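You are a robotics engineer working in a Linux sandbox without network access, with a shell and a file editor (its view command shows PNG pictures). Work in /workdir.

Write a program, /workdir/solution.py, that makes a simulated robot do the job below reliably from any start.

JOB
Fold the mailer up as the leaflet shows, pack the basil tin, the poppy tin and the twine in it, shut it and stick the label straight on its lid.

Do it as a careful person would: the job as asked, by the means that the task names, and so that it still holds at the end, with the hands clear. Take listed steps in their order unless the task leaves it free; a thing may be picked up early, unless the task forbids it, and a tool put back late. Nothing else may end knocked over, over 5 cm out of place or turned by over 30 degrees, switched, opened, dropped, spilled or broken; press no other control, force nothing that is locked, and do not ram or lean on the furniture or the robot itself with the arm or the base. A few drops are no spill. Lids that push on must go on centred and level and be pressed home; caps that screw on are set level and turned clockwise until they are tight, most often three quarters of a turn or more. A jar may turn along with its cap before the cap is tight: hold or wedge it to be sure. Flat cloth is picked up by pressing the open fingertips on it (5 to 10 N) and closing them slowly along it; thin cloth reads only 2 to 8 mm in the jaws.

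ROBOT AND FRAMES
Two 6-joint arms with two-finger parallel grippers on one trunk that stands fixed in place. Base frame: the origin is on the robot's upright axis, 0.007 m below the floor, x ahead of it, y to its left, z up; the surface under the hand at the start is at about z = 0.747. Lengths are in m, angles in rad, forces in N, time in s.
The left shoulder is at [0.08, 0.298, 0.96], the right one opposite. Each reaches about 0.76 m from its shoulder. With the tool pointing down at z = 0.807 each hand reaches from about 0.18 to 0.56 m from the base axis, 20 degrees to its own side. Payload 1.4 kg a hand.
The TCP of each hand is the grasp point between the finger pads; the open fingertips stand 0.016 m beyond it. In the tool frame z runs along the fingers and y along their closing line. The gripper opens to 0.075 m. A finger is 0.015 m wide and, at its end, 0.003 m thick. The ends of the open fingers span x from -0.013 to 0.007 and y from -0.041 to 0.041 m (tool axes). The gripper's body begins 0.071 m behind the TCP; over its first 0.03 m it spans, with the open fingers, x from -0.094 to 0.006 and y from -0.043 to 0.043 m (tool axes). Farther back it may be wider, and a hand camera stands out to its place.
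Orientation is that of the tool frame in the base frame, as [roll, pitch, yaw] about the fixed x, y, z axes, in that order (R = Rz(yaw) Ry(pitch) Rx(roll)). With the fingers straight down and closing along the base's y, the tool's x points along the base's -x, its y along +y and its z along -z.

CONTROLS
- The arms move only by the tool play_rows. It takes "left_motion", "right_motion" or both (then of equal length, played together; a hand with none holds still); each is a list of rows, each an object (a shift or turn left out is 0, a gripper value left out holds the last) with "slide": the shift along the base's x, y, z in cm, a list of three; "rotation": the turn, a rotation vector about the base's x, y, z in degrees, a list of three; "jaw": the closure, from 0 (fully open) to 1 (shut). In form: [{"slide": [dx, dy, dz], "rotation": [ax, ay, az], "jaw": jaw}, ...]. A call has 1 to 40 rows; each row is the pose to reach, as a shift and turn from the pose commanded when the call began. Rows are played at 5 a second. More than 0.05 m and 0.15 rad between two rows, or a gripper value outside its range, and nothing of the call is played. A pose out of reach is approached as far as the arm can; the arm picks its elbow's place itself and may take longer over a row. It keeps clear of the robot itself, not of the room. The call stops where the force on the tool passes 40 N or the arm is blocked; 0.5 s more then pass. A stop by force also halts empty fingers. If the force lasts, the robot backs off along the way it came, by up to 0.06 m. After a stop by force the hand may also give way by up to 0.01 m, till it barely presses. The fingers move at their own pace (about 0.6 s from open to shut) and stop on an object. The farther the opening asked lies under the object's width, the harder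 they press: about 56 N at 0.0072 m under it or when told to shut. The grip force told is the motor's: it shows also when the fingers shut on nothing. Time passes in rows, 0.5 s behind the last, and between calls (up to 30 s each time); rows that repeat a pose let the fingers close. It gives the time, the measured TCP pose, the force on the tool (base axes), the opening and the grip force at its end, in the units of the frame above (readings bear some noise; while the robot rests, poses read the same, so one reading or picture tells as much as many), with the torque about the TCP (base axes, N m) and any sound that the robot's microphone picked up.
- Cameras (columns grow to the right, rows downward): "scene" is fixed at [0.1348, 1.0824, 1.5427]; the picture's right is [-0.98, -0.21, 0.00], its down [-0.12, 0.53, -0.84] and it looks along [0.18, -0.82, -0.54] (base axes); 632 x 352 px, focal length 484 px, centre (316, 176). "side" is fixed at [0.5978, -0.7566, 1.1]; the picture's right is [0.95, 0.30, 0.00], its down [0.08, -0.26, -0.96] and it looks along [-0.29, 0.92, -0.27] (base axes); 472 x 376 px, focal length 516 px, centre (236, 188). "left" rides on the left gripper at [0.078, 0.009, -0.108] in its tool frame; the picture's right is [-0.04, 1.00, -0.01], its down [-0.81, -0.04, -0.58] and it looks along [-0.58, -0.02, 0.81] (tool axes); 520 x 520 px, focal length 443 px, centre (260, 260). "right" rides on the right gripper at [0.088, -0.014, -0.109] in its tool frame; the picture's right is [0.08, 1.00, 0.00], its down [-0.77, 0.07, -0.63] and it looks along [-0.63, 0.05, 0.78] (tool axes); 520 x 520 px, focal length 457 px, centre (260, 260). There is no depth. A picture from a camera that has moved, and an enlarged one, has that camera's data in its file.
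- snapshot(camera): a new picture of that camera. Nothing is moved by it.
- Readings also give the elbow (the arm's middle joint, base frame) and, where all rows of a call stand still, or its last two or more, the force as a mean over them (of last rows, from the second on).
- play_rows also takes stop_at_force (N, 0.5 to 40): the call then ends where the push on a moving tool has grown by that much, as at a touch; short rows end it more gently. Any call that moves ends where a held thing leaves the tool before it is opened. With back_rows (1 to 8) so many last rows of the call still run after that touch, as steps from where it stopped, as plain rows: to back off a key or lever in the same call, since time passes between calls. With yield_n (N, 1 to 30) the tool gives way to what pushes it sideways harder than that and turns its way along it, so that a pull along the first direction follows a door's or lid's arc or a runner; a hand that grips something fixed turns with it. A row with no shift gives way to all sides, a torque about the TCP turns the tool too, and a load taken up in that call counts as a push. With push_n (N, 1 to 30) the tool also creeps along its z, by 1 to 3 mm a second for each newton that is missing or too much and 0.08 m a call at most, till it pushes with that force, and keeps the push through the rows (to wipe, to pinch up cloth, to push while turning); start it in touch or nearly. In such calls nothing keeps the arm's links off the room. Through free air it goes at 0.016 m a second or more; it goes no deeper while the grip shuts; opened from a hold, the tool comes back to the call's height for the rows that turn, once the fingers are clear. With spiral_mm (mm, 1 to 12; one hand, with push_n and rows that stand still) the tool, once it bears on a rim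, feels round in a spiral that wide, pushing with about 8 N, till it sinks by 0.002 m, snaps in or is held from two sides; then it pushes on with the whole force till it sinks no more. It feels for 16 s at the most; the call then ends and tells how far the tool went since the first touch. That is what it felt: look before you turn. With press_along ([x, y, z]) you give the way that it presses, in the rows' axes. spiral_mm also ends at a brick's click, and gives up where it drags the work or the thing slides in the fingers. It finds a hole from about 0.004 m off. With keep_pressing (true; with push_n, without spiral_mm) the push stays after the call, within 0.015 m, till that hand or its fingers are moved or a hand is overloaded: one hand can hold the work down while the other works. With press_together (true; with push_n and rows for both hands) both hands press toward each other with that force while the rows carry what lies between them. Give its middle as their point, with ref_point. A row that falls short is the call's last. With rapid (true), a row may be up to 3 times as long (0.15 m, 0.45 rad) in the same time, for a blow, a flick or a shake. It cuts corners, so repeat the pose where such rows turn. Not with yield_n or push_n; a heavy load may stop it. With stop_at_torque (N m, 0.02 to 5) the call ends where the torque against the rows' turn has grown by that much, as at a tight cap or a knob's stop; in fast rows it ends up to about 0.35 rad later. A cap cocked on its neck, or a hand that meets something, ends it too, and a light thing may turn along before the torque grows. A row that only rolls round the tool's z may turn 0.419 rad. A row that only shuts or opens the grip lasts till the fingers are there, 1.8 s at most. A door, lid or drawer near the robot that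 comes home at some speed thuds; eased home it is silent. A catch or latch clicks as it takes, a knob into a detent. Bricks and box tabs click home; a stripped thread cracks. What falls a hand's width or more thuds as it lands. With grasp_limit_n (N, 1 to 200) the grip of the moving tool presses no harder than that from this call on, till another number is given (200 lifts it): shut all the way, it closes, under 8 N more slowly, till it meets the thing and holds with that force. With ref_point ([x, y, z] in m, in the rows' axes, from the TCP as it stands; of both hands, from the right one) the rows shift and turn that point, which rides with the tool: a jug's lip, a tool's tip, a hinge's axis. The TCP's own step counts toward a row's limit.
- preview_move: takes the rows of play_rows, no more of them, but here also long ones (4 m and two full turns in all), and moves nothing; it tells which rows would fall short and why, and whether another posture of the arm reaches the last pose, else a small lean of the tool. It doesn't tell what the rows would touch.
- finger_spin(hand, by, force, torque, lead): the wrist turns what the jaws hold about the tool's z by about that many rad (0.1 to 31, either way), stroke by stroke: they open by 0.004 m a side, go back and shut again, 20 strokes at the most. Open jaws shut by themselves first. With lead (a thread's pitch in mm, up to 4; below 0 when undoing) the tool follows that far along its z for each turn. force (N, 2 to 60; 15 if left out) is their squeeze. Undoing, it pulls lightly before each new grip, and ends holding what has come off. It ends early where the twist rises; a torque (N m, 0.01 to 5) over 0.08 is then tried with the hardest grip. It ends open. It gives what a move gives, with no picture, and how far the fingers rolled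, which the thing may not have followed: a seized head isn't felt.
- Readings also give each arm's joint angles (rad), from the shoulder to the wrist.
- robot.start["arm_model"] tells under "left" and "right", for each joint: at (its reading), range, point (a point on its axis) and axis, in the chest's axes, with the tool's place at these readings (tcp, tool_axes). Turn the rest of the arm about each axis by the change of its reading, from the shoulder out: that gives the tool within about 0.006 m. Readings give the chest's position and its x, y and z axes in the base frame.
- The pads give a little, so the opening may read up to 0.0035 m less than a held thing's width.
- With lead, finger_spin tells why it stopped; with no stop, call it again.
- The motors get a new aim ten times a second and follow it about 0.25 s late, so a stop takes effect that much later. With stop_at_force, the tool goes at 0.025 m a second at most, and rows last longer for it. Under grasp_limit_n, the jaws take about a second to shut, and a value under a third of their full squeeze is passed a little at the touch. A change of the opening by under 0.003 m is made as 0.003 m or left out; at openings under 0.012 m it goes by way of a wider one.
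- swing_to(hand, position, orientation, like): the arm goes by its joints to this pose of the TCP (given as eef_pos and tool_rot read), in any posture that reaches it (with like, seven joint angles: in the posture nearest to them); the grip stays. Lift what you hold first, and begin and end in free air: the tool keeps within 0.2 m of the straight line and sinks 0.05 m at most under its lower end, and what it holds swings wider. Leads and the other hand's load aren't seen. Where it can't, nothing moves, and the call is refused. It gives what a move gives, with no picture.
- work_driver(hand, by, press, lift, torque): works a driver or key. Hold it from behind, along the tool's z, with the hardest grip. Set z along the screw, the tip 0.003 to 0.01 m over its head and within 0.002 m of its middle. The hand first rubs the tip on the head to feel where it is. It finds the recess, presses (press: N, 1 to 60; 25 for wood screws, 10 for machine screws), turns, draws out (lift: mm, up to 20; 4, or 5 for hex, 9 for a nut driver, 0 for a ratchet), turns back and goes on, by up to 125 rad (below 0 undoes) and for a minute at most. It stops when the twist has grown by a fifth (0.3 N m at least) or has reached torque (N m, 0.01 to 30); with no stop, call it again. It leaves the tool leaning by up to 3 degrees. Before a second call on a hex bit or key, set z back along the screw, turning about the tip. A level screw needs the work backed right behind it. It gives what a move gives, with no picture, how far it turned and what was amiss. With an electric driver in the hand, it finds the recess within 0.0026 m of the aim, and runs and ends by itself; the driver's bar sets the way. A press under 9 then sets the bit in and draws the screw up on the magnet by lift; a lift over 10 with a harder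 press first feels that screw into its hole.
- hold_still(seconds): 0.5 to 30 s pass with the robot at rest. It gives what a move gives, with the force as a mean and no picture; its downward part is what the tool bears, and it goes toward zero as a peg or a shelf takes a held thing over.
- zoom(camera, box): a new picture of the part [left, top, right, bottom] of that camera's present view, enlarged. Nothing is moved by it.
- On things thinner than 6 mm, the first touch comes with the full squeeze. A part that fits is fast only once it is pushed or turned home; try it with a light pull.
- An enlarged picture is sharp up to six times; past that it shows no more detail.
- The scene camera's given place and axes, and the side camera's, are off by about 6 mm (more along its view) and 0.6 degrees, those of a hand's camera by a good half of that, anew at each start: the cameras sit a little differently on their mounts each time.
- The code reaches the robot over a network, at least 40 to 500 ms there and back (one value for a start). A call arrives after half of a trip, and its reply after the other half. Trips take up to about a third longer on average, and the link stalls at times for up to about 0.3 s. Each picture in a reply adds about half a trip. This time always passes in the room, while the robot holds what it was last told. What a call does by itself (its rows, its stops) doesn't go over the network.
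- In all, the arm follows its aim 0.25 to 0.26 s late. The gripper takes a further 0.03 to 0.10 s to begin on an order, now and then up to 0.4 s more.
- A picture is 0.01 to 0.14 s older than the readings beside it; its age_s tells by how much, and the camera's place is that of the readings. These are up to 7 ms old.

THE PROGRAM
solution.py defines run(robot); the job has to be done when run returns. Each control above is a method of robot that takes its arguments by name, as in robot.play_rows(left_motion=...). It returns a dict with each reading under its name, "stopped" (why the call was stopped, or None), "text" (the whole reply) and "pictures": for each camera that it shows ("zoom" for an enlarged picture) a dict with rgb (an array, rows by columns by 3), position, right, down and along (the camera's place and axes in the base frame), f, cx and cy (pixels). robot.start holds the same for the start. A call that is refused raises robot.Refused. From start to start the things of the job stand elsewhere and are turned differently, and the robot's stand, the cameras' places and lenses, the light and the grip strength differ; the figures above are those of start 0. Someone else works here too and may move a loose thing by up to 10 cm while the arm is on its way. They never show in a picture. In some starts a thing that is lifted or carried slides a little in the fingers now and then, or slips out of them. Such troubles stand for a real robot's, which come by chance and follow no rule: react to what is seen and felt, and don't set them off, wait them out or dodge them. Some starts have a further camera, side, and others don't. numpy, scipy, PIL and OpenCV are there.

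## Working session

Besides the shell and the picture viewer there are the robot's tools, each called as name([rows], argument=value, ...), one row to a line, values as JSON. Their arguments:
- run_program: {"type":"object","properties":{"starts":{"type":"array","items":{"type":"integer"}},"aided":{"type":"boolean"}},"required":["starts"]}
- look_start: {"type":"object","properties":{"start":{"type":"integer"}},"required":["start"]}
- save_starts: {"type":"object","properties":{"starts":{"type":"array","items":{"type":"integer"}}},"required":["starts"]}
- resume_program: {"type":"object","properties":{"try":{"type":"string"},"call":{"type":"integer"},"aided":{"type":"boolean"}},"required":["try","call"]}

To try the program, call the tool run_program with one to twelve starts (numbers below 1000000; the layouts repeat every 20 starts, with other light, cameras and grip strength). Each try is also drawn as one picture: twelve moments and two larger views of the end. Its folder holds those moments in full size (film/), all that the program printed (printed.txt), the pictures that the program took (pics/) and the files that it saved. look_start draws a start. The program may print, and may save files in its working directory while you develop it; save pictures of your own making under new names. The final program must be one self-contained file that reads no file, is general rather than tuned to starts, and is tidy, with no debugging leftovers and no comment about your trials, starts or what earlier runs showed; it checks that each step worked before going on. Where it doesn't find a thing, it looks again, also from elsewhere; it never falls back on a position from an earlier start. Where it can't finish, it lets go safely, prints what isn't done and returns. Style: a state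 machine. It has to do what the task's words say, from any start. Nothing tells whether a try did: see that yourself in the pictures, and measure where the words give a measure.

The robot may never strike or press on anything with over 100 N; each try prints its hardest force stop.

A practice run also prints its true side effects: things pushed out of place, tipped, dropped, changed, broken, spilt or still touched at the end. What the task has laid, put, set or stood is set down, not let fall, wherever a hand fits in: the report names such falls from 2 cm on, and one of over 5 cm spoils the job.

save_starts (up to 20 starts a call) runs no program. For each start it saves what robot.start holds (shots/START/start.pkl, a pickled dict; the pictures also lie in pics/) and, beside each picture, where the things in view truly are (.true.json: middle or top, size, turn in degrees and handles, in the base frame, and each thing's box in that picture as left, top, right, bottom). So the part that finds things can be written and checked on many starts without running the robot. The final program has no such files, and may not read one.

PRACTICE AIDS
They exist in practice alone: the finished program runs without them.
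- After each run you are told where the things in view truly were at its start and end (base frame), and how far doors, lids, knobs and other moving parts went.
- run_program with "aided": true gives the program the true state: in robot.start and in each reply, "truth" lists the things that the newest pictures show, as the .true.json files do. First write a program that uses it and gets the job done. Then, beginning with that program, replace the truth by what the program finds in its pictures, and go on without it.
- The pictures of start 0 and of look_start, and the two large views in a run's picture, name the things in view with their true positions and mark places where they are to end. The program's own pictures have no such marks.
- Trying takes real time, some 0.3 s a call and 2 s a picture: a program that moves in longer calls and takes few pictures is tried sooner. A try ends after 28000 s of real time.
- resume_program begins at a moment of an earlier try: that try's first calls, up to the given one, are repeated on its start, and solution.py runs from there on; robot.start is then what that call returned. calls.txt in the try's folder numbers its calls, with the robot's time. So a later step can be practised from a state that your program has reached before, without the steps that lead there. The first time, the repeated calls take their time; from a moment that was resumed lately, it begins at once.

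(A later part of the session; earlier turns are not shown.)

```bash
cd /workdir; cat src/i_main.py src/e_site.py
```

```text
# ------------------------------------------------------- the state machine

# The room that the left hand needs beside the mailer.
LEFT_ROOM = np.array([(-120, 0, 0), (-120, 255, 0), (-35, 293, 0), (35, 293, 0), (270, 243, 0), (270, 0, 0)])
# Where the mailer is to lie for each part of the work: how far ahead, at how far left of its middle; the turns that
# will do, the best one first; and the right border of the room that has to be free of the feeder.
STATIONS = {"flat": (320, 0, (5, 2, 8, 0), [(68, -268), (68, -170), (225, -155), (280, -95), (280, 0)]),
            "front": (390, 0, (3, 0, -3, -6, -9),
                      [(68, -268), (68, -165), (110, -160), (175, -150), (235, -95), (235, 0)]),
            "back": (336, 0, (6, 4), [(45, -380), (45, -285), (72, -275), (72, -170), (225, -155), (225, 0)]),
            "right ears": (368, -130, (0, -3, -6, -9, -12), [(92, -378), (92, -245), (142, -245), (142, 0)]),
            "left ears": (368, 130, (0, 3, -3), [(70, -268), (70, -165), (130, -160), (130, 0)]),
            "left side": (404, 100, (0, -3, -6, -9), [(70, -240), (70, -165), (110, -160), (110, 0)]),
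            "right side": (398, -100, (0, -3, -6, -9, -12, -15), [(92, -378), (92, -160), (110, -160), (110, 0)]),
            "box": (385, 0, (0,), [(85, -190), (85, 0)])}


class Step(Enum):
    FIND = "finding the things"
    CLEAR = "making room beside the blank"
    SQUARE = "laying the blank square"
    LIFT = "lifting the lid off the table"
    FRONT = "raising the front wall"
    BACK = "raising the back wall"
    RIGHT_EARS = "folding the right ears in"
    LEFT_EARS = "folding the left ears in"
    LEFT_SIDE = "closing the left side"
    RIGHT_SIDE = "closing the right side"
    BASIL = "packing the basil tin"
    POPPY = "packing the poppy tin"
    TWINE = "packing the twine"
    WING = "folding the lid's right wing in"
    FLAP = "folding the lid's left wing and its flap in"
    SHUT = "shutting the lid"
    HOME = "pressing the lid home"
    LABEL = "sticking the label on"
    RUB = "pressing the label down"
    DONE = "done"


class Job(Packing):
    def __init__(self, robot):
        super().__init__(robot)
        self.stations, self.attempts, self.mishaps = None, Counter(), (Trouble, robot.Refused, ValueError, LookupError)
        self.squared = self.wing_folded = self.labelled = self.rubbed = False
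        self.lid_rise = np.inf

    def choose_stations(self):
        """Puts each station as near to the table's middle as the feeder allows."""
        _, y, z = self.mailer[:3, 3]
        feeder = apply(self.feeder, surface([(-43, -30), (-20, -60), (100, -60), (100, 60), (-20, 60), (-43, 30)], 6))

        def nearest(ahead, left, turns, border):
            def cost(station):
                crowding = within([(-130, 0), (-130, border[0][1]), *border], apply(inv(station), feeder)).sum()
                return 12 * crowding + abs(station[1, 3] - np.clip(y, -15, 10)) + 6 * abs(yaw_of(station) - turns[0])

            return min((pose((ahead + left * np.sin(np.radians(yaw)), side, z), rot(Z, yaw))
                        for side, yaw in product(range(-15, 221, 5), turns)), key=cost)

        self.stations = {name: nearest(*needs) for name, needs in STATIONS.items()}
        # At the front wall the right wrist comes near to the trunk.
        tip, _ = Site(self.stations["front"], self.right)((-95, 32, 10), lean(32, 8, Y))
        wrist = self.right.chain.frames(self.right.joints_for(tip))[1][-3]
        self.stations["front"][0, 3] += max(0, 185 - wrist[0])

    def find(self, attempt):
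        self.find_things(attempt)
        self.choose_stations()

    def zones(self):
        """Outlines on the table that the blank and the left hand will pass over."""
        card = np.vstack([apply(mailer, BLANK_RIM[0][::10]) for mailer in (self.mailer, self.stations["flat"])])
        return [card] + [apply(station, LEFT_ROOM) for station in self.stations.values()]

    def in_the_way(self):
        names = [name for name, good in self.goods.items() if zone_distance(self.zones(), good.top) < good.radius]
        return sorted(names, key=lambda name: -self.best_grip(name, self.foot(name), (20, 45))[0])

    def square(self, attempt):
        self.bring(self.stations["flat"])
        for arm in self.arms:
            self.travel(self.other(arm), self.rest(self.other(arm)))
            self.calibrate(arm, CALIBRATION_VIEWS[1:])
        self.squared = True

    def front_up(self):
        """Whether the front wall has been folded so far over that it stands upright, which bends its ears outward."""
        ears = (self.folds["left front ear"] + self.folds["right front ear"]) / 2
        return self.folds["front"] > 80 and (ears < -24 or self.attempts[Step.FRONT] > 3)

    def ears_in(self, side):
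        return min(self.folds[side + " front ear"], self.folds[side + " back ear"]) >= EAR_IN

    def plan(self):
        """For each step: what does it, what shows that it is done, and how often it may be tried."""
        left, right, folds = self.left, self.right, self.folds
        return {
            Step.FIND: (self.find, lambda: self.stations, 3),
            Step.CLEAR: (lambda _: self.park(self.in_the_way()[0], self.zones()),
                         lambda: self.attempts[Step.CLEAR] > 6 or not self.in_the_way(), 8),
            Step.SQUARE: (self.square, lambda: self.squared, 5),
            Step.FRONT: (self.raise_front, self.front_up, 6),
            Step.LIFT: (self.lift_back, lambda: folds["back"] > 22, 9),
            Step.BACK: (self.raise_back, lambda: folds["back"] > 65, 4),
            Step.LEFT_EARS: (lambda _: self.fold_ears(left), lambda: self.ears_in("left"), 4),
            Step.RIGHT_EARS: (lambda _: self.fold_ears(right), lambda: self.ears_in("right"), 4),
            Step.LEFT_SIDE: (lambda _: self.close_side(left), lambda: "left inner" in self.fixed, 9),
            Step.RIGHT_SIDE: (lambda _: self.close_side(right), lambda: "right inner" in self.fixed, 9),
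            **{step: (lambda _, name=name: self.pack(name), partial(self.packed, name, self.attempts[step] < 5), 7)
               for step, name in zip((Step.BASIL, Step.POPPY, Step.TWINE), GOODS)},
            Step.WING: (self.bend_right_wing, lambda: self.wing_folded and folds["right wing"] > 60, 5),
            Step.FLAP: (self.bend_flap, lambda: folds["flap"] > 35, 4),
            Step.SHUT: (self.shut_lid, lambda: folds["back"] + folds["lid"] > 174, 6),
            Step.HOME: (self.press_home, lambda: self.lid_rise < 5, 3),
            Step.LABEL: (self.stick_label, lambda: self.labelled, 3),
            Step.RUB: (self.rub_label, lambda: self.rubbed, 3),
        }

    def let_go(self):
        """Stops pressing, puts back what is carried, opens the fingers and draws them back."""
        for arm in self.arms:
            with suppress(*self.mishaps):
                if arm.carrying:
                    self.travel(arm, (pose(60 * Z) @ arm.taken_at, 0.0), 120)
                    self.move({arm: [arm.taken_at]}, 40)
            with suppress(*self.mishaps):
                arm.carrying = []
                self.move({arm: [0 * Z, min(OPEN, arm.gap + 16)]})
                if self.gauge(arm)(arm.q, arm.gap) < 8:
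                    self.move({arm: [arm.goal @ pose(-45 * Z)]})
        for arm in self.arms + self.arms[:1]:
            with suppress(*self.mishaps):
                self.travel(arm, self.rest(arm))

    def run(self, step=Step.FIND):
        steps, attempts = list(Step), self.attempts
        while step is not Step.DONE:
            act, done, limit = self.plan()[step]
            if done():
                step = steps[steps.index(step) + 1]
            elif attempts[step] == limit:
                print("Not done:", "; ".join(later.value for later in steps[steps.index(step):-1]))
                break
            else:
                self.checkpoint(step, attempts[step])
                try:
                    act(attempts[step])
                    if step is not Step.FIND and step is not Step.CLEAR:
                        self.survey()
                except self.mishaps as trouble:
                    print(f"Trouble in {step.value}: {trouble}")
                    self.let_go()
                    with suppress(*self.mishaps):
                        if self.stations:
                            self.survey()
                attempts[step] += 1
        self.let_go()


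def run(robot):
    Job(robot).run()
# ------------------------------------------------------------ hand placing

class Site:
    """Hand poses about a frame, written for the left hand and mirrored for the right one."""

    def __init__(self, frame, arm):
        self.frame, self.mirror = frame, vec(1, arm.sign, 1)

    def __call__(self, point, attitude, gap=0.0, finger=None):
        """Waypoint with the fingertips' middle at the point, or the tip of the finger that lies toward `finger`."""
        R = pointing(*(self.mirror * way for way in attitude))
        aside = 0 if finger is None else np.sign(R[:, 1] @ (self.mirror * finger)) * gap / 2
        return self.frame @ pose(self.mirror * point - aside * R[:, 1], R), gap

    def force(self, *newtons):
        return (self.frame[:3, :3] @ (self.mirror * newtons),)


def lean(ahead, inward, camera):
    """Attitude of fingers that point down, leaning by so many degrees ahead and toward the other arm."""
    return vec(np.tan(np.radians(ahead)), -np.tan(np.radians(inward)), -1), camera


def bulge(attitude, way, length):
    """How far the shut fingers stand out from their tips' middle in a direction, over so much of their length."""
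    outline = [(x, y * (1.6 + 0.18 * back), -back) for back in (0, length) for x in (6.5, -7 - back) for y in (1, -1)]
    return (np.array(outline) @ pointing(*attitude).T @ way).max()


def bearing(degrees):
    """Camera side that is turned outward from the robot's side by so much."""
    return rot(Z, -degrees) @ -X


def box_distance(points, low, high):
    beyond = np.maximum(np.subtract(low, points), np.subtract(points, high))
    return np.linalg.norm(np.maximum(beyond, 0), axis=-1) + np.minimum(beyond.max(-1), 0)


def feeder_distance(label, points):
    """Distance from the feeder, and from the end of the label that stands out over it."""
    local = apply(inv(label), points)
    return np.minimum(box_distance(local, (-20, -61, -99), (101, 61, 2)),
                      box_distance(local, (-43, -31, -2), (0, 31, 2)))


def zone_distance(zones, point):
    """Distance along the table from the nearest of the zones, each given by points that span it."""
    return -max(cv2.pointPolygonTest(cv2.convexHull(zone[:, :2].astype(np.float32)), point[:2].tolist(), True)
                for zone in zones)


def swung(panel, degrees, point):
    """Where a point of the flat blank gets to when its panel alone is folded."""
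    return apply(hinge(*PANELS[panel][1:3], degrees), point)


class Good:
    """A tin or the twine: an upright drum."""

    def __init__(self, top, radius):
        self.top, self.radius = top, radius

    def distance(self, points):
        return np.maximum(np.hypot(*(points - self.top).T[:2]) - self.radius, points[:, 2] - self.top[2])


class Workplace(Body):
    """What is known of the things on the table, and moves that keep clear of them."""

    def __init__(self, robot):
        super().__init__(robot)
        self.mailer, self.feeder, self.goods = None, None, {}
        self.folds, self.measured, self.utmost = (dict.fromkeys(PANELS, 0.0) for _ in range(3))
        self.fixed = set()

    @property
    def table(self):
        return self.mailer[2, 3] - CARD / 2

    def other(self, arm):
        return self.left if arm is self.right else self.right

    def site(self, arm, offset=0 * Z):
        return Site(pose(offset) @ self.mailer @ pose(1.0 * Z), arm)

    def rest(self, arm):
        return pose((250, arm.sign * 430, 985), pointing((0.1, 0.1 * arm.sign, -1), (-1, -0.6 * arm.sign, 0))), OPEN

    def gauge(self, arm, *ignored):
        """A function that tells how much room (mm) the arm has at given joint angles and gap."""
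        card, idle = cKDTree(card_points(self.mailer, self.folds)), self.other(arm)
        middles, sizes = idle.balls(idle.q, idle.gap)
        obstacles = {"card": lambda points: card.query(points, distance_upper_bound=90)[0] - CARD,
                     "stand": lambda points: box_distance(points, (-200, -440, 0), (170, 440, 850)),
                     "arm": lambda points: (cdist(points, middles) - sizes).min(1) - 15,
                     **{name: good.distance for name, good in self.goods.items()}}
        if self.feeder is not None:
            obstacles["feeder"] = lambda points: feeder_distance(self.feeder, points)

        def room(q, gap):
            points, radii = arm.balls(q, gap)
            distances = [distance(points) for name, distance in obstacles.items() if name not in ignored]
            return (np.array(distances + [points[:, 2] - self.table + 20 * (radii == 0)]) - radii).min()

        return room

    def ease(self, arm, waypoints, room):
        """The least room at these waypoints, with the joints' stops counted in; below zero they can't be used."""
        joints = [(arm.joints_for(tip), gap) for tip, gap in waypoints]
        return min(min(200 * (arm.chain.margin(q) - 0.05), room(q, gap)) for q, gap in joints)

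    def travel(self, arm, waypoint, speed=200):
        """Takes a hand through free air, by the shortest of a few routes that keeps clear of everything."""
        (goal, gap), room = waypoint, self.gauge(arm)
        if np.allclose(goal, arm.goal) and gap == arm.gap_aim:
            return

        def detours(tip):
            ways = -70 * tip[:3, 2], 70 * Z, 150 * Z - 40 * X, vec(-20, 110 * arm.sign, 70)
            return [[]] + [[arm.joints_for(T)] for T in (pose(way) @ tip for way in ways) if arm.margin(T) > 0]

        ends = [arm.joints_near(arm.goal), arm.joints_near(goal)]
        middles = [[], [arm.joints_for(self.rest(arm)[0])]]
        routes = [np.array(ends[:1] + sum(stops, []) + ends[1:])
                  for stops in product(detours(arm.goal), middles, detours(goal))]
        first, last, best = room(ends[0], arm.gap), room(ends[1], gap), (-np.inf, None)
        for stops in sorted(routes, key=lambda route: np.abs(np.diff(route, axis=0)).sum()):
            joints = np.vstack([np.linspace(a, b, 2 + int(np.abs((b - a) * (2, 2, 1.5, 1, 1, 1)).max() / 0.11))[1:]
                                for a, b in zip(stops, stops[1:])])
            gaps, steps = np.linspace(arm.gap_aim, gap, len(joints) + 1)[1:], np.arange(len(joints))
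            wanted = np.minimum(first + 2 * steps, last + 2 * steps[::-1]).clip(max=20) - 2
            spare = min(room(q, g) - least for q, g, least in zip(joints, gaps, wanted))
            if spare > best[0] + 1:
                best = spare, [(arm.tip_at(q, 0, arm.errors), g) for q, g in zip(joints[:-1], gaps)]
            if spare >= 0:
                break
        self.trace(f'{arm.side} travel spare {best[0]:.0f} ends {first:.0f} {last:.0f}', best[0] < 0 or last < 2)
        if best[0] < -14:
            raise OutOfReach(f"the {arm.side} hand has no free way to {goal[:3, 3].round()}")
        self.move({arm: best[1] + [waypoint]}, speed)

    def look_from(self, arm, waypoint):
        """Takes a picture from this waypoint, or from as near to it as the hand gets."""
        with suppress(OutOfReach):
            self.travel(arm, waypoint)
        return self.look(arm)

    def view(self, arm, point, distance, turned=0):
        """Takes a picture of a point from above, the camera's bearing as near to the given one as there is room."""
        room, options = self.gauge(arm), []
        toward = unit((arm.chain.base - point) * (1, 1, 0))
        for slant, side in product((10, 22, 35, 48), (0, 45, -45, 90, -90)):
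            up = Z * np.cos(np.radians(slant)) + toward * np.sin(np.radians(slant))
            R = pointing(-up, rot(Z, -arm.sign * side) @ toward) @ rot(Y, 24)
            waypoint = pose(point + distance * up - R @ (85, 0, -124), R), arm.gap_aim if arm.carrying else OPEN
            options.append((min(15, self.ease(arm, [waypoint], room)) - slant / 10 - abs(side - turned) / 45, waypoint))
        return self.look_from(arm, max(options, key=lambda option: option[0])[1])
```

```bash
cd /workdir; cat src/g_fold.py
```

```text
# ----------------------------------------------------------------- folding

# Torque (N mm) at which each kind of crease yields.
CREASE = {"front": 215, "back": 215, "lid": 195, "flap": 185,
          "ear": 22, "outer": 110, "top": 105, "inner": 105, "wing": 95}
SIDEWAYS = lean(0, 35, Y)
HANDHOLDS = ("left inner", vec(0, 188, 0)), ("left outer", vec(0, 140, 0)), ("lid", vec(160, 60, 0))
SIDE_TOP = vec(-18, 100, 55)
EAR_IN = 68
LATCHED = {"front ear": 89.5, "back ear": 89.5, "outer": 89.5, "top": 81.5, "inner": 97.7}
ROCKING_DRIFT = pose((6, -3, 0), rot(Z, 3))
WING_FORK = {"left": lean(0, 62, -Y), "right": lean(0, 55, Y)}


def sprung(degrees):
    """The angle to which a crease springs back."""
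    return 0.58 * max(0, degrees - 12)


def at_angle(value, degrees):
    return value(degrees) if callable(value) else value


def ramp(angles, values):
    return lambda degrees: np.interp(degrees, angles, values)


def turning(*keys):
    """Attitude that goes through keys of (fold angle, lean ahead, lean inward, camera bearing)."""
    angles, *columns = zip(*keys)

    def attitude(degrees):
        ahead, inward, side = (np.interp(degrees, angles, column) for column in columns)
        return lean(ahead, inward, bearing(side))

    return attitude


class Folding(Seeing):
    def seen_from(self, arm):
        """The folds as they are for this arm's site, in which its own side is the left one."""
        swap = {"left": arm.side, "right": self.other(arm).side}
        return {name: self.folds[" ".join(swap.get(word, word) for word in name.split())] for name in PANELS}

    def spot(self, arm, panel, point, **folds):
        return apply(panel_poses({**self.seen_from(arm), **folds})[panel], point)

    def work(self, arm, path, speed=30, **options):
        """Moves one hand while the other, if it holds the mailer down, pushes back as hard."""
        holder, paths, push = self.other(arm), {arm: path}, arm.push
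        if holder.push[2] < -5:
            paths[holder] = []
            for waypoint in path:
                push = next((part for part in waypoint if np.ndim(part) == 1), push)
                paths[holder].append(vec(*(-0.7 * push[:2]), holder.push[2]))
        self.move(paths, speed, **options)

    def press(self, arm, force):
        """Pushes with this force, or with as much of it as keeps the reading clear of the robot's force stop."""
        self.move({arm: [0.6 * force]})
        self.move({arm: [np.clip(0.6 + (33 - np.linalg.norm(arm.force)) / np.linalg.norm(force), 0.6, 1) * force]})

    def hold(self, arm, gap, press, *options):
        """Presses the mailer down, by the first pair of point and attitude that there is room for."""
        site, room = self.site(arm), self.gauge(arm, "card")
        point, attitude = max(options, key=lambda option: min(12, self.ease(arm, [site(*option, gap)], room)))
        self.travel(arm, site(self.spot(arm, "floor", point) + 20 * Z, attitude, gap))
        self.move({arm: [site(point + 3 * Z, attitude, gap)]}, 50)
        self.press(arm, -press * Z)
        self.folds["floor"] = self.measured["floor"] = 0
        out = ''
        for _ in range(2 if gap else 0):
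            out += ' %s' % np.degrees(rot_log((arm.tip @ inv(arm.goal))[:3, :3]))
            self.move({arm: [arm.tip]})
        self.trace('hold' + out + ' force %s' % arm.force, gap)

    def release(self, arm, lift=25):
        if arm.push.any():
            self.move({arm: [0 * Z, arm.goal @ pose(lift * Z / arm.goal[2, 2])]}, 100)

    def sweep(self, arm, crease, point, angles, attitude, gap=0, finger=None, along=0, panel=None, most=5, offset=0 * Z,
              overlap=0):
        """Carries a fingertip round a crease, pushing as hard as the crease needs, and harder where it falls short."""
        site, folds, name = self.site(arm, offset), self.seen_from(arm), crease.replace("left", arm.side)
        _, pivot, axis, _ = PANELS[crease]
        rest, extra = sprung(folds[crease]) if arm.push.any() else folds[crease], 0.0
        out = ''
        for first, last in zip(angles, angles[1:]):
            path, self.planned = [], []
            for degrees in np.linspace(first, last, 2 + int(abs(last - first) / 12))[1:]:
                poses = panel_poses({**folds, crease: degrees})
                tip = apply(poses[panel or crease], at_angle(point, degrees))
                turn = poses[crease][:3, :3] @ axis
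                way = np.cross(turn, tip - apply(poses[crease], pivot))
                load = np.interp(degrees, (rest, max(rest, 0) / 0.58 + 12), (0, 1))
                if crease in ("front", "back"):
                    load *= np.interp(degrees, (131, 140), (1, 1.5))
                push = CREASE[crease.split()[-1]] * load / np.linalg.norm(way)
                push += extra * min(1, 3 * load) * (last > first)
                force = push * unit(way) + at_angle(along, degrees) * np.cross(turn, unit(way)) * (last > first)
                if overlap:
                    tip = tip - unit(way) * bulge(at_angle(attitude, degrees), unit(way), overlap)
                path.append(site(tip, at_angle(attitude, degrees), at_angle(gap, degrees), finger) + site.force(*force))
                self.planned.append({**self.folds, name: max(rest, degrees)})
            self.work(arm, path)
            self.folds[name], rest = max(rest, last), max(rest, sprung(last))
            way = site.force(*unit(way))[0]
            short = arm.short() @ way
            extra = np.clip(extra + short / (way @ arm.give() @ way), -1, most)
            out += ' %d:%.1f/%.0f' % (last, push, short)
            self.glance('%s %d' % (name, last))
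        self.trace(name + out)

    def drag(self, goal):
        """Slides the mailer over the table under the open fingertips of both hands."""
        places, gap = {}, 30 if self.fixed else 60
        for arm in self.right, self.left:
            room, still, options = self.gauge(arm, "card"), self.gauge(arm, "card", "arm"), []
            flat = [point for panel, point in HANDHOLDS if abs(self.spot(arm, panel, point, floor=0)[2]) < 15]
            for point, attitude in product([SIDE_TOP] if self.fixed else flat or [60 * Y],
                                           (SIDEWAYS, lean(0, 8, Y), lean(18, 8, Y), lean(5, 20, -X))):
                start, end = (Site(mailer, arm)(point, attitude, gap) for mailer in (self.mailer, goal))
                options.append((min(15, self.ease(arm, [start], room), self.ease(arm, [end], still)), point, attitude))
            _, point, attitude = max(options, key=lambda option: option[0])
            places[arm] = Site(np.eye(4), arm)(point + 2 * Z, attitude)[0]
            self.travel(arm, self.site(arm)(self.spot(arm, "floor", point) + 20 * Z, attitude, gap))
        self.move({arm: [self.mailer @ place, -3.5 * Z] for arm, place in places.items()}, 40)
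        pulls = {arm: 4 * unit(((goal - self.mailer) @ place)[:3, 3] + 1e-6) for arm, place in places.items()}
        self.planned = None
        self.mailer = goal
        self.move({arm: [(pose(pulls[arm]) @ goal @ place, pulls[arm] - 3.5 * Z), (goal @ place, -3.5 * Z)]
                   for arm, place in places.items()}, 40)
        self.trace('dragged %s' % [arm.short().round() for arm in self.arms])
        self.move({arm: [0 * Z, goal @ pose(25 * Z) @ place] for arm, place in places.items()}, 100)

    def bring(self, station):
        for _ in range(4):
            if self.lies_at(station, 12):
                return
            self.drag(station)
            self.survey()

    def pry(self, arm, crease, edge, attitude, gap, push, angles):
        """Lifts a flat panel off the table by pushing the outer finger against its cut edge."""
        out = np.cross(Z, PANELS[crease][2])
        site = self.site(arm)
        self.travel(arm, site(edge + 6 * out + 20 * Z, attitude(0), gap, out))
        self.move({arm: [site(edge + 5 * out, attitude(0), gap, out), -2 * Z]}, 30)
        offset = -arm.short() * Z
        site = self.site(arm, offset)
        self.work(arm, [site(edge, attitude(0), gap, out) + site.force(*(-push * out - 2 * Z)),
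                        site.force(*(-push * out))])
        across = site.force(*out)[0]
        self.trace('pry z %.1f edge %.1f' % (offset[2], across @ arm.short()))
        offset = offset - across * (across @ arm.short())
        self.sweep(arm, crease, edge, angles, attitude, gap, out, along=push, most=1, offset=offset)
        self.work(arm, [(0 * Z,), self.site(arm)(edge + 9 * out + 28 * Z, attitude(0), gap, out)], 60)

    def lift_back(self, attempt):
        """Starts the back wall's fold: a finger slides under the lid by way of its left wing."""
        def fork(degrees):
            return lean(0, 66, rot(Y, -np.clip(degrees - 5, 0, 85)) @ -X)

        arm, holder, lower, gap = self.left, self.right, X - Z, ramp((0, 60), (70, 30))
        if self.folds["left wing"] < 9:
            self.hold(holder, OPEN, 22, ((130, 50, 0), lean(0, 30, Y)), ((105, 50, 0), lean(5, 28, Y)),
                      ((125, 72, 0), lean(10, 12, Y)), ((90, 50, 0), lean(8, 25, Y)))
            self.pry(arm, "left wing", vec(168, 139.3, 0), lambda a: lean(14, 12 - 0.5 * a, -X), 30,
                     (6, 7.5, 5)[attempt % 3], (0, 15, 28, 42))
            self.folds["left wing"] = 15
            self.release(holder)
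            return
        self.hold(holder, 40, 20, ((-5, 25, 0), lean(0, 30, Y)))
        site = self.site(arm)
        self.travel(arm, site((155, 160, 30), fork(0), 70, lower))
        self.move({arm: [site((155, 160, 12), fork(0), 70, lower), site((155, 150, 0), fork(0), 70, lower),
                         -1.5 * Z]}, 30)
        self.work(arm, [site((155, 72, 0), fork(0), 70, lower) + site.force(0, -3, -1.5)], 40)
        self.trace('under %s' % arm.short().round())
        self.sweep(arm, "back", (155, 72, -11), (8, 25, 50, 82, 35), fork, gap, lower, most=2)
        self.work(arm, [site(swung("back", 35, (155, 165, -11)), fork(35), gap(35), lower) + (0 * Z,)], 100)
        self.release(holder)

    def raise_front(self, attempt):
        """Pushing the lifted lid down rocks the front up, so that a fingertip gets under its edge."""
        def point(degrees):
            slant, depth = np.radians(min(90, degrees + 23)), np.interp(degrees, (32, 67), (17, 12))
            return -108.7 + depth * np.sin(slant), 32, -3 - depth * np.cos(slant)

        arm, holder, rest, attitude = self.right, self.left, self.folds["front"], lean(32, 8, Y)
        floor, aslant = vec(18, 45, 0), lean(10, 38, -X)
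        self.bring(self.stations["front"])
        if rest >= 32:
            self.hold(holder, 0, 6, (floor, aslant))
        else:
            rock = [self.site(holder)(swung("back", self.folds["back"] + turn, (170, 40, 5)), lean(25, 25, -X))
                    for turn in (10, 0, -9, -18)]
            self.travel(holder, rock[0])
        site, first = self.site(arm), max(32, rest - 5)
        start = swung("front", first, point(first))
        self.travel(arm, site(start + vec(-20, 0, 20), lean(27, 8, Y)))
        self.move({arm: [site(start - 20 * X, lean(27, 8, Y))]})
        if rest < 32:
            self.move({holder: rock})
            self.mailer = self.mailer @ ROCKING_DRIFT
            site = self.site(arm)
        self.move({arm: [site(start, attitude)]}, 40)
        self.settle(arm, tolerance=2)
        self.glance('under')
        if rest < 32:
            self.travel(holder, self.site(holder)(floor + 60 * Z, aslant))
            self.move({holder: [self.site(holder)(floor + 3 * Z, aslant)]})
        self.move({holder: [vec(-2, 0, -13)], arm: [site.force(*rot(Y, first) @ (4, 0, 3 * (rest < 25)))]}, 40)
        self.press(holder, vec(-3, 0, -23))
        self.trace('holder %s %s' % (holder.force, holder.short().round()))
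        self.folds["front"] = max(20, rest / 0.58 + 12)
        angles = [first] + [a for a in (50, 75, 100, 125, 140, 151, 158, 160, 161 + attempt) if a > first + 10] + [70]
        self.sweep(arm, "front", point, angles, attitude, along=ramp((30, 65, 130, 160), (4.5, 1.5, 1.5, 0)), most=10)
        self.work(arm, [site((-85, 32, 70), attitude) + (0 * Z,)], 100)
        self.folds.update({"front": 88, "left front ear": -35, "right front ear": -35})
        self.release(holder)

    def raise_back(self, attempt):
        self.bring(self.stations["back"])
        arm, holder, hook, rest = self.left, self.right, lean(0, 62, -X), self.folds["back"]
        self.hold(holder, OPEN, 25, ((0, 188, 0), lean(0, 40, Y)))
        site = self.site(arm)
        self.travel(arm, site(swung("back", rest - 6, (168, 170, -10)), hook))
        self.move({arm: [site(swung("back", rest - 6, (168, 72, -10)), hook)]}, 100)
        angles = [rest - 4] + [a for a in (60, 90, 115, 132, 142, 143) if a > rest + 10] + [75]
        self.sweep(arm, "back", (168, 72, -8), angles, hook, along=ramp((30, 60, 130, 160), (0, 1, 1, 0)), most=2.5)
        self.work(arm, [site(swung("back", 72, (168, 170, -8)), hook) + (0 * Z,)], 80)
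        self.release(holder)

    def fold_ears(self, arm):
        self.bring(self.stations[arm.side + " ears"])
        holder, site = self.other(arm), self.site(arm)
        self.hold(holder, 24, 16, ((-2, 48, 0), lean(0, 32, Y)))
        for ear, outmost, start, above, point, attitude in (
                ("left back ear", 0, (80, 138, -30), (0, 50, 35), (76, 136, -1.5),
                 turning((-15, 35, 42, 10), (45, 42, 45, 25), (90, 35, 32, 70), (155, 30, 22, 80))),
                ("left front ear", -36, (-80, 140, -20), (10, 35, 35), (-76, 139, -1.5),
                 turning((-15, 0, 40, 115), (60, 0, 42, 100), (155, 5, 32, 85)))):
            name = ear.replace("left", arm.side)
            if self.folds[name] < EAR_IN:
                self.folds[name] = min(self.folds[name], outmost)
                first, start = self.folds[name] - 10, self.spot(arm, ear, start)
                self.travel(arm, site(start + above, attitude(first - 5)))
                self.move({arm: [site(start, attitude(first - 5))]}, 100)
                angles = [first] + [a for a in (60, 110, 150, 151) if a > first + 25] + [70]
                self.sweep(arm, ear, point, angles, attitude, overlap=20, most=2)
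                self.work(arm, [site((np.sign(point[0]) * 20, 170, 60), attitude(80)) + (0 * Z,)], 120)
        self.release(holder)

    def lid_grip(self, arm, degrees, lift=0, following=1.0):
        turn = rot(Y, following * (90 - degrees))
        return self.site(arm)(swung("back", degrees, (203 + lift, 48, 0)), [turn @ way for way in lean(0, 32, Y)])

    def take_lid(self, arm):
        """Takes the lid by its top and stands it upright, so as to hold the mailer by it."""
        rest = self.folds["back"] + 0.6 * self.folds["lid"]
        self.travel(arm, (self.lid_grip(arm, rest, 80, 0)[0], 64))
        self.move({arm: [self.lid_grip(arm, rest, 0, 0.4)[0]]}, 100)
        self.settle(arm, tolerance=2.5, tries=1)
        self.move({arm: [24.0, self.lid_grip(arm, rest / 2 + 45, 0, 0.6), 0.0, 0.0, self.lid_grip(arm, 90), -4 * Z]},
                  grasp_limit_n=40)
        self.folds.update(back=90, lid=0)
        self.trace('lid gap %.1f' % arm.gap)
        if arm.gap < 1.2:
            raise Trouble("the fingers missed the lid")

    def slide(self, arm, station):
        """Takes the mailer to a station by its lid, and looks where it has got to."""
        for _ in range(3):
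            if not self.lies_at(station, 10):
                self.travel(self.other(arm), self.rest(self.other(arm)))
                self.move({arm: [0 * Z, station @ inv(self.mailer) @ arm.goal, -4 * Z]}, 50)
                self.mailer = station
            self.survey()
            if self.lies_at(station, 12):
                return

    def lies_at(self, station, reach):
        distance, angle = apart(self.mailer, station)
        return distance < reach and np.degrees(angle) < reach / 3

    def leave_lid(self, arm):
        self.move({arm: [self.lid_grip(arm, 86), 0 * Z, 50.0, self.lid_grip(arm, 86, 90) + (50.0,)]}, 120)
        self.folds["back"] = 85

    def stand_side(self, arm):
        """Gets a finger under a flat side while the other hand lifts the mailer, and folds the side up and over."""
        site, holder = self.site(arm), self.other(arm)
        attitude = turning((10, 20, 48, 0), (60, 30, 42, 0), (90, 34, 30, 0))
        leaning, upright = (78, 91) if self.folds[holder.side + " outer"] < 45 else (87, 88)
        self.travel(arm, site((0, 250, 30), attitude(0)))
        self.move({arm: [site((0, 240, 4), attitude(0)), site((0, 192, 4), attitude(0))],
                   holder: [self.lid_grip(holder, 88, 72) + (0 * Z,), 0.0]}, 60)
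        self.glance('lifted')
        self.move({arm: [site((0, 192, 22), attitude(0)) + site.force(0, 0, 1), 0.0, 0.0],
                   holder: [self.lid_grip(holder, 88), -6 * Z, self.lid_grip(holder, leaning)]}, 50)
        self.folds["back"] = leaning
        self.sweep(arm, "left outer", (0, 192, -1.5), (14, 40, 65, 92), attitude, ramp((35, 85), (0, 48)), -Y,
                   panel="left inner", most=2)
        self.folds[arm.side + " outer"] = 90
        for angles in (0, 60), (60, 90):
            self.sweep(arm, "left top", lambda a: (-2, 196 + a / 22, -1.5), angles,
                       turning((0, 34, 30, 0), (80, 34, 6, 0)), 48, -Y, panel="left inner", most=2)
            self.move({holder: [self.lid_grip(holder, upright)]}, 40)

    def catch_side(self, arm):
        """Stands a side that has sprung open upright again, with the outer finger."""
        site, holder, rest = self.site(arm), self.other(arm), self.folds[arm.side + " outer"]
        attitude, point = turning((50, 30, 48, 0), (90, 34, 32, 0)), vec(0, 146, -1.5)
        start = swung("left outer", max(5, rest - 14), point)
        self.move({holder: [self.lid_grip(holder, 89) + (-6 * Z,)]}, 40)
        self.travel(arm, site(start + vec(0, 35, 35), attitude(0), OPEN, Y))
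        self.move({arm: [site(start, attitude(0), OPEN, Y)]})
        self.sweep(arm, "left outer", point, (max(8, rest - 10), 80, 92), attitude, ramp((60, 92), (OPEN, 55)), Y,
                   most=2)
        self.work(arm, [site((0, 105, 45), lean(34, 16, -X), 46, Y) + site.force(0, -1, -1)])
        self.folds.update({arm.side + " outer": 90, arm.side + " top": 90, arm.side + " inner": 25})

    def tuck_side(self, arm):
        """Swings the inner wall down, pinches it to the outer one and draws it down so that its tabs catch."""
        attitude = turning((0, 34, 6, 0), (40, 34, 0, 0))
        self.folds["back"] = 89
        self.sweep(arm, "left inner", lambda a: (-2, 200 + a / 25, -1.5), (0, 35, 70), attitude,
                   lambda a: 12 + 36 * np.cos(np.radians(a)), -Y, -1, most=2)
        self.pinch_side(arm, 8.5)

    def pinch_side(self, arm, gap):
        """Pinches the inner wall to the outer one, which brings its tabs over their slots, and draws it down."""
        site, attitude = self.site(arm), lean(34, 0, -X)
        self.folds.update({arm.side + " outer": 90, arm.side + " top": 80, arm.side + " inner": 99})
        self.move({arm: [site((0, 100, 15), attitude, gap) + (-2 * Z,), gap, gap]}, 30, grasp_limit_n=200)
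        if arm.gap > 12:
            self.move({arm: [(arm.tip, 0 * Z), 26.0, 5 * Z, gap, gap, gap]})
            self.trace('again %.1f' % arm.gap)
        self.move({arm: [(arm.tip, -6 * Z), -12 * Z, gap, gap]}, 30)
        self.trace('drawn %.1f %.0f %s' % (arm.gap, self.robot.grip[arm.side], arm.short().round()))
        if arm.gap < 12 and not self.clicked():
            self.move({arm: [site.force(0, -3, -18), site.force(0, 3, -20), -20 * Z]}, 40)
        self.work(arm, [(-5 * Z,), (30.0,), (0 * Z,), site((-20, 100, 85), attitude, 30)], 80)

    def curl(self, side):
        return self.folds[side + " top"] + self.folds[side + " inner"]

    def closed(self, side):
        return self.folds[side + " outer"] > 80 and self.curl(side) > 125

    def clicked(self):
        return self.heard.count("click") >= 2

    def latch_side(self, arm):
        """Presses on the top of a side, pinching it anew between times, until both its tabs are heard to click."""
        upright = lean(10, 15, Y)
        for gap, y, press in (None, 96, 20), (7, 96, 24), (9, 93, 26), (5, 99, 28):
            if self.clicked():
                break
            if gap:
                self.travel(arm, self.site(arm)((-10, 98, 80), lean(34, 0, -X), 32))
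                self.move({arm: [self.site(arm)((0, 98, 16), lean(34, 0, -X), 32)]})
                self.settle(arm)
                self.pinch_side(arm, gap)
            self.survey()
            if not self.closed(arm.side):
                return
            site = self.site(arm)
            self.travel(arm, site((0, y, 70), upright, 40))
            self.settle(arm)
            self.move({arm: [site((0, y, 60), upright, 40)]})
            self.press(arm, -press * Z)
            self.move({arm: [0 * Z, site((0, y, 72), upright, 40)]})
        if self.clicked():
            latched = {"front": 89.3, **{f"{arm.side} {part}": degrees for part, degrees in LATCHED.items()}}
            for known in self.folds, self.measured, self.fixed:
                known.update(latched)

    def close_side(self, arm):
        holder = self.other(arm)
        self.take_lid(holder)
        self.slide(holder, self.stations[arm.side + " side"])
        if self.folds[arm.side + " outer"] < 75:
            self.heard = ""
        if not self.closed(arm.side) and not self.clicked():
            (self.stand_side if self.curl(arm.side) < 40 else self.catch_side)(arm)
            self.tuck_side(arm)
        self.latch_side(arm)
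        if "right inner" in self.fixed:
            self.slide(holder, self.stations["box"])
        self.leave_lid(holder)

    def fold_wing(self, arm):
        """Folds a wing flat onto the lid and keeps hold of both."""
        site, attitude, rest = self.site(arm), WING_FORK[arm.side], self.folds[arm.side + " wing"]
        start = self.spot(arm, "left wing", (164, 127, -16))
        self.travel(arm, site(start + vec(0, 45, 20), attitude))
        self.move({arm: [site(start, attitude)]}, 100)
        angles = [rest - 10] + [a for a in (45, 90) if a > rest + 15] + [135]
        self.sweep(arm, "left wing", (164, 124, -3), angles, attitude,
                   lambda a: max(0, 36 * np.sin(np.radians(a)) + a / 11), -X, most=2)
        self.work(arm, [site((50, 62, 110), attitude, 11) + (0 * Z,), (11.0,)])
        self.move({arm: [site((51, 62, 110), attitude, 0), 0.0, 0.0, 0.0]}, grasp_limit_n=40)
        self.trace('wing gap %.1f' % arm.gap)
        if not 4.2 < arm.gap < 12:
            self.folds[arm.side + " wing"] = max(rest, 45)
            self.move({arm: [site((45, 70, 110), attitude, 40), site((40, 170, 125), attitude, 50)]}, 80)
            raise Trouble(f"the fingers missed the {arm.side} wing")
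        self.folds[arm.side + " wing"] = 172

    def leave_wing(self, arm):
        site, attitude = self.site(arm), WING_FORK[arm.side]
        self.folds[arm.side + " wing"] = 92
        self.move({arm: [site((40, 72, 110), attitude, 44) + (0 * Z,), site((38, 105, 112), attitude, 50)]}, 40)
        self.move({arm: [site((30, 170, 140), attitude, 50)]}, 120)

    def fold_flap(self, arm):
        site = self.site(arm)

        def attitude(degrees):
            return [rot(Y, np.interp(degrees, (0, 100), (-5, 22))) @ way for way in lean(0, 40, Y)]

        start = self.spot(arm, "flap", (252, 25, -16))
        self.move({arm: [site(start + 35 * Z, attitude(0)), site(start, attitude(0))]}, 100)
        self.sweep(arm, "flap", (251, 25, -3), (-15, 18, 32, 48, 65, 85, 105), attitude,
                   ramp((0, 60, 105), (0, 45, 52)), -X, along=ramp((40, 90), (-1, 1)), most=4,
                   offset=site.force(-7, 0, 0)[0])

    def straddle(self, arm, lid, flap, lever, wider=0, y=-15):
        """Waypoint with one fingertip on the flap, so far from its crease, and the other on the lid."""
        slant = min(22 + lid, 32)
        front = self.spot(arm, "flap", (213 + lever, y, -3), lid=lid, flap=flap)
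        gap = (self.spot(arm, "lid", (213, y, -3), lid=lid) - front) @ rot(Y, -lid) @ X / np.cos(np.radians(slant))
        attitude = [rot(Y, np.interp(lid, (10, 70, 78), (22, -38, -8))) @ way for way in lean(0, 40, Y)]
        return self.site(arm)(front + gap * rot(Y, slant - lid) @ X, attitude, gap + wider, X)

    def lid_force(self, arm, lid, along):
        """The force that turns the lid to this angle while the flap is pushed along it."""
        rest = max(0, self.folds["lid"])
        across = (CREASE["lid"] * np.interp(lid, (rest, rest / 0.58 + 12), (0, 1)) - 22 * along) / 80
        return self.site(arm).force(*rot(Y, -lid) @ (-across, 0, -along))

    def pinch_flap(self, arm, lever):
        """Pushes the flap down onto the wings and pinches it to the lid. Gives the lever that the finger got on it."""
        lid, rest = max(0, self.folds["lid"]), min(80, self.folds["flap"])
        tip, gap = self.straddle(arm, lid, rest - 14, lever, 20)
        above, astride = (pose(self.site(arm).force(*rot(Y, -lid) @ (21, 0, up))[0]) @ tip for up in (30, 0))
        self.travel(arm, (above, gap))
        self.move({arm: [astride]})
        self.settle(arm, tolerance=2, tries=2)
        self.work(arm, [self.straddle(arm, lid + ahead, flap, lever) + self.lid_force(arm, lid + ahead, along)
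                        for ahead, flap, along in ((0, rest + 3, 0.3), (3, 90, 3), (6, 104, 4.2), (10, 118, 5))])
        self.glance('pushed %s' % arm.short().round())
        planned = arm.gap_aim
        self.move({arm: [planned - 8, planned - 18, planned - 18, planned - 18]}, grasp_limit_n=10)
        self.glance('pinched %.1f of %.1f' % (arm.gap, planned))
        if arm.gap < planned - 15 or arm.short()[2] < -22:
            raise Trouble("the fingers missed the flap")
        return lever + 0.9 * (arm.gap - planned)

    def lower_lid(self, arm, lever):
        """Lowers the pinched lid till the flap is behind the front wall."""
        squeeze = arm.gap - 3.5
        for lid in [a for a in (25, 45, 62) if a > self.folds["lid"] + 15] + [70]:
            self.work(arm, [(self.straddle(arm, degrees, 116, lever)[0], squeeze) + self.lid_force(arm, degrees, 3)
                            for degrees in (lid - 5, lid)])
            self.glance('lid %d %s %.1f' % (lid, arm.short().round(), arm.gap))
            if arm.short()[2] < -22:
                raise Trouble("the lid does not go down")

    def shut_lid(self, attempt):
        """Tucks the flap in and presses the lid down, while the other hand stands behind the mailer as a stop."""
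        if not self.lies_at(self.stations["box"], 27):
            self.bring(self.stations["box"])
        arm, stop = self.right, self.left
        behind = [self.site(stop)(point, lean(0, 57, -X)) for point in ((85, 60, 40), (72, 34, 8), (63, 32, 1))]
        self.travel(stop, behind[0])
        self.move({stop: behind[1:]})
        self.settle(stop, tolerance=2, tries=1)
        self.move({stop: [-6 * Z]})
        lever = self.pinch_flap(arm, (39, 44, 34)[attempt % 3])
        self.lower_lid(arm, lever)
        for lid, press, wider in (73, 3.5, 3), (78, 4.5, 3), (86, 6, 20), (90, 12, 20):
            self.work(arm, [self.straddle(arm, lid, 116, lever, wider) + (-press * Z,)] * 2, 50)
            self.glance('lid %d %s' % (lid, arm.short().round()))
        self.folds.update(lid=91, flap=89)
        self.release(arm, 40)
        self.move({stop: [0 * Z, behind[1], behind[0]]})

    def press_home(self, attempt):
        """Presses on the lid at its hinge and at its front edge, and feels whether the two are level."""
        arm, upright, heights = self.left, lean(0, 12, Y), []
        self.travel(self.right, self.rest(self.right))
        for x in 42, -36:
            above, on = (self.site(arm)((x, 0, z), upright) for z in (85, 56))
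            self.travel(arm, above)
            self.move({arm: [on]})
            self.press(arm, -(12 + 5 * attempt) * Z)
            heights.append(arm.tip[2, 3])
            self.move({arm: [0 * Z, above]}, 100)
        self.lid_rise = heights[1] - heights[0]
        self.trace('lid rise %.1f at %.1f' % (self.lid_rise, heights[0] - self.mailer[2, 3]))

    def bend_right_wing(self, attempt):
        self.take_lid(self.left)
        self.slide(self.left, self.stations["box"])
        self.fold_wing(self.right)
        self.leave_wing(self.right)
        self.wing_folded = True
        self.leave_lid(self.left)

    def bend_flap(self, attempt):
        left, right = self.arms
        self.take_lid(right)
        self.slide(right, self.stations["box"])
        self.fold_wing(left)
        self.move({left: [-6 * Z]})
        self.move({right: [0 * Z, 30.0, self.lid_grip(right, 89, 85) + (30.0,)]}, 100)
        self.fold_flap(right)
        tip, gap = self.straddle(right, 0, 50, 35, 10, 25)
        self.move({right: [self.straddle(right, 0, 85, 35, 4, 25) + (-1 * Z,), (tip, gap, 0 * Z), pose(35 * Z) @ tip]})
        self.folds["flap"] = 62
        self.leave_wing(left)
```

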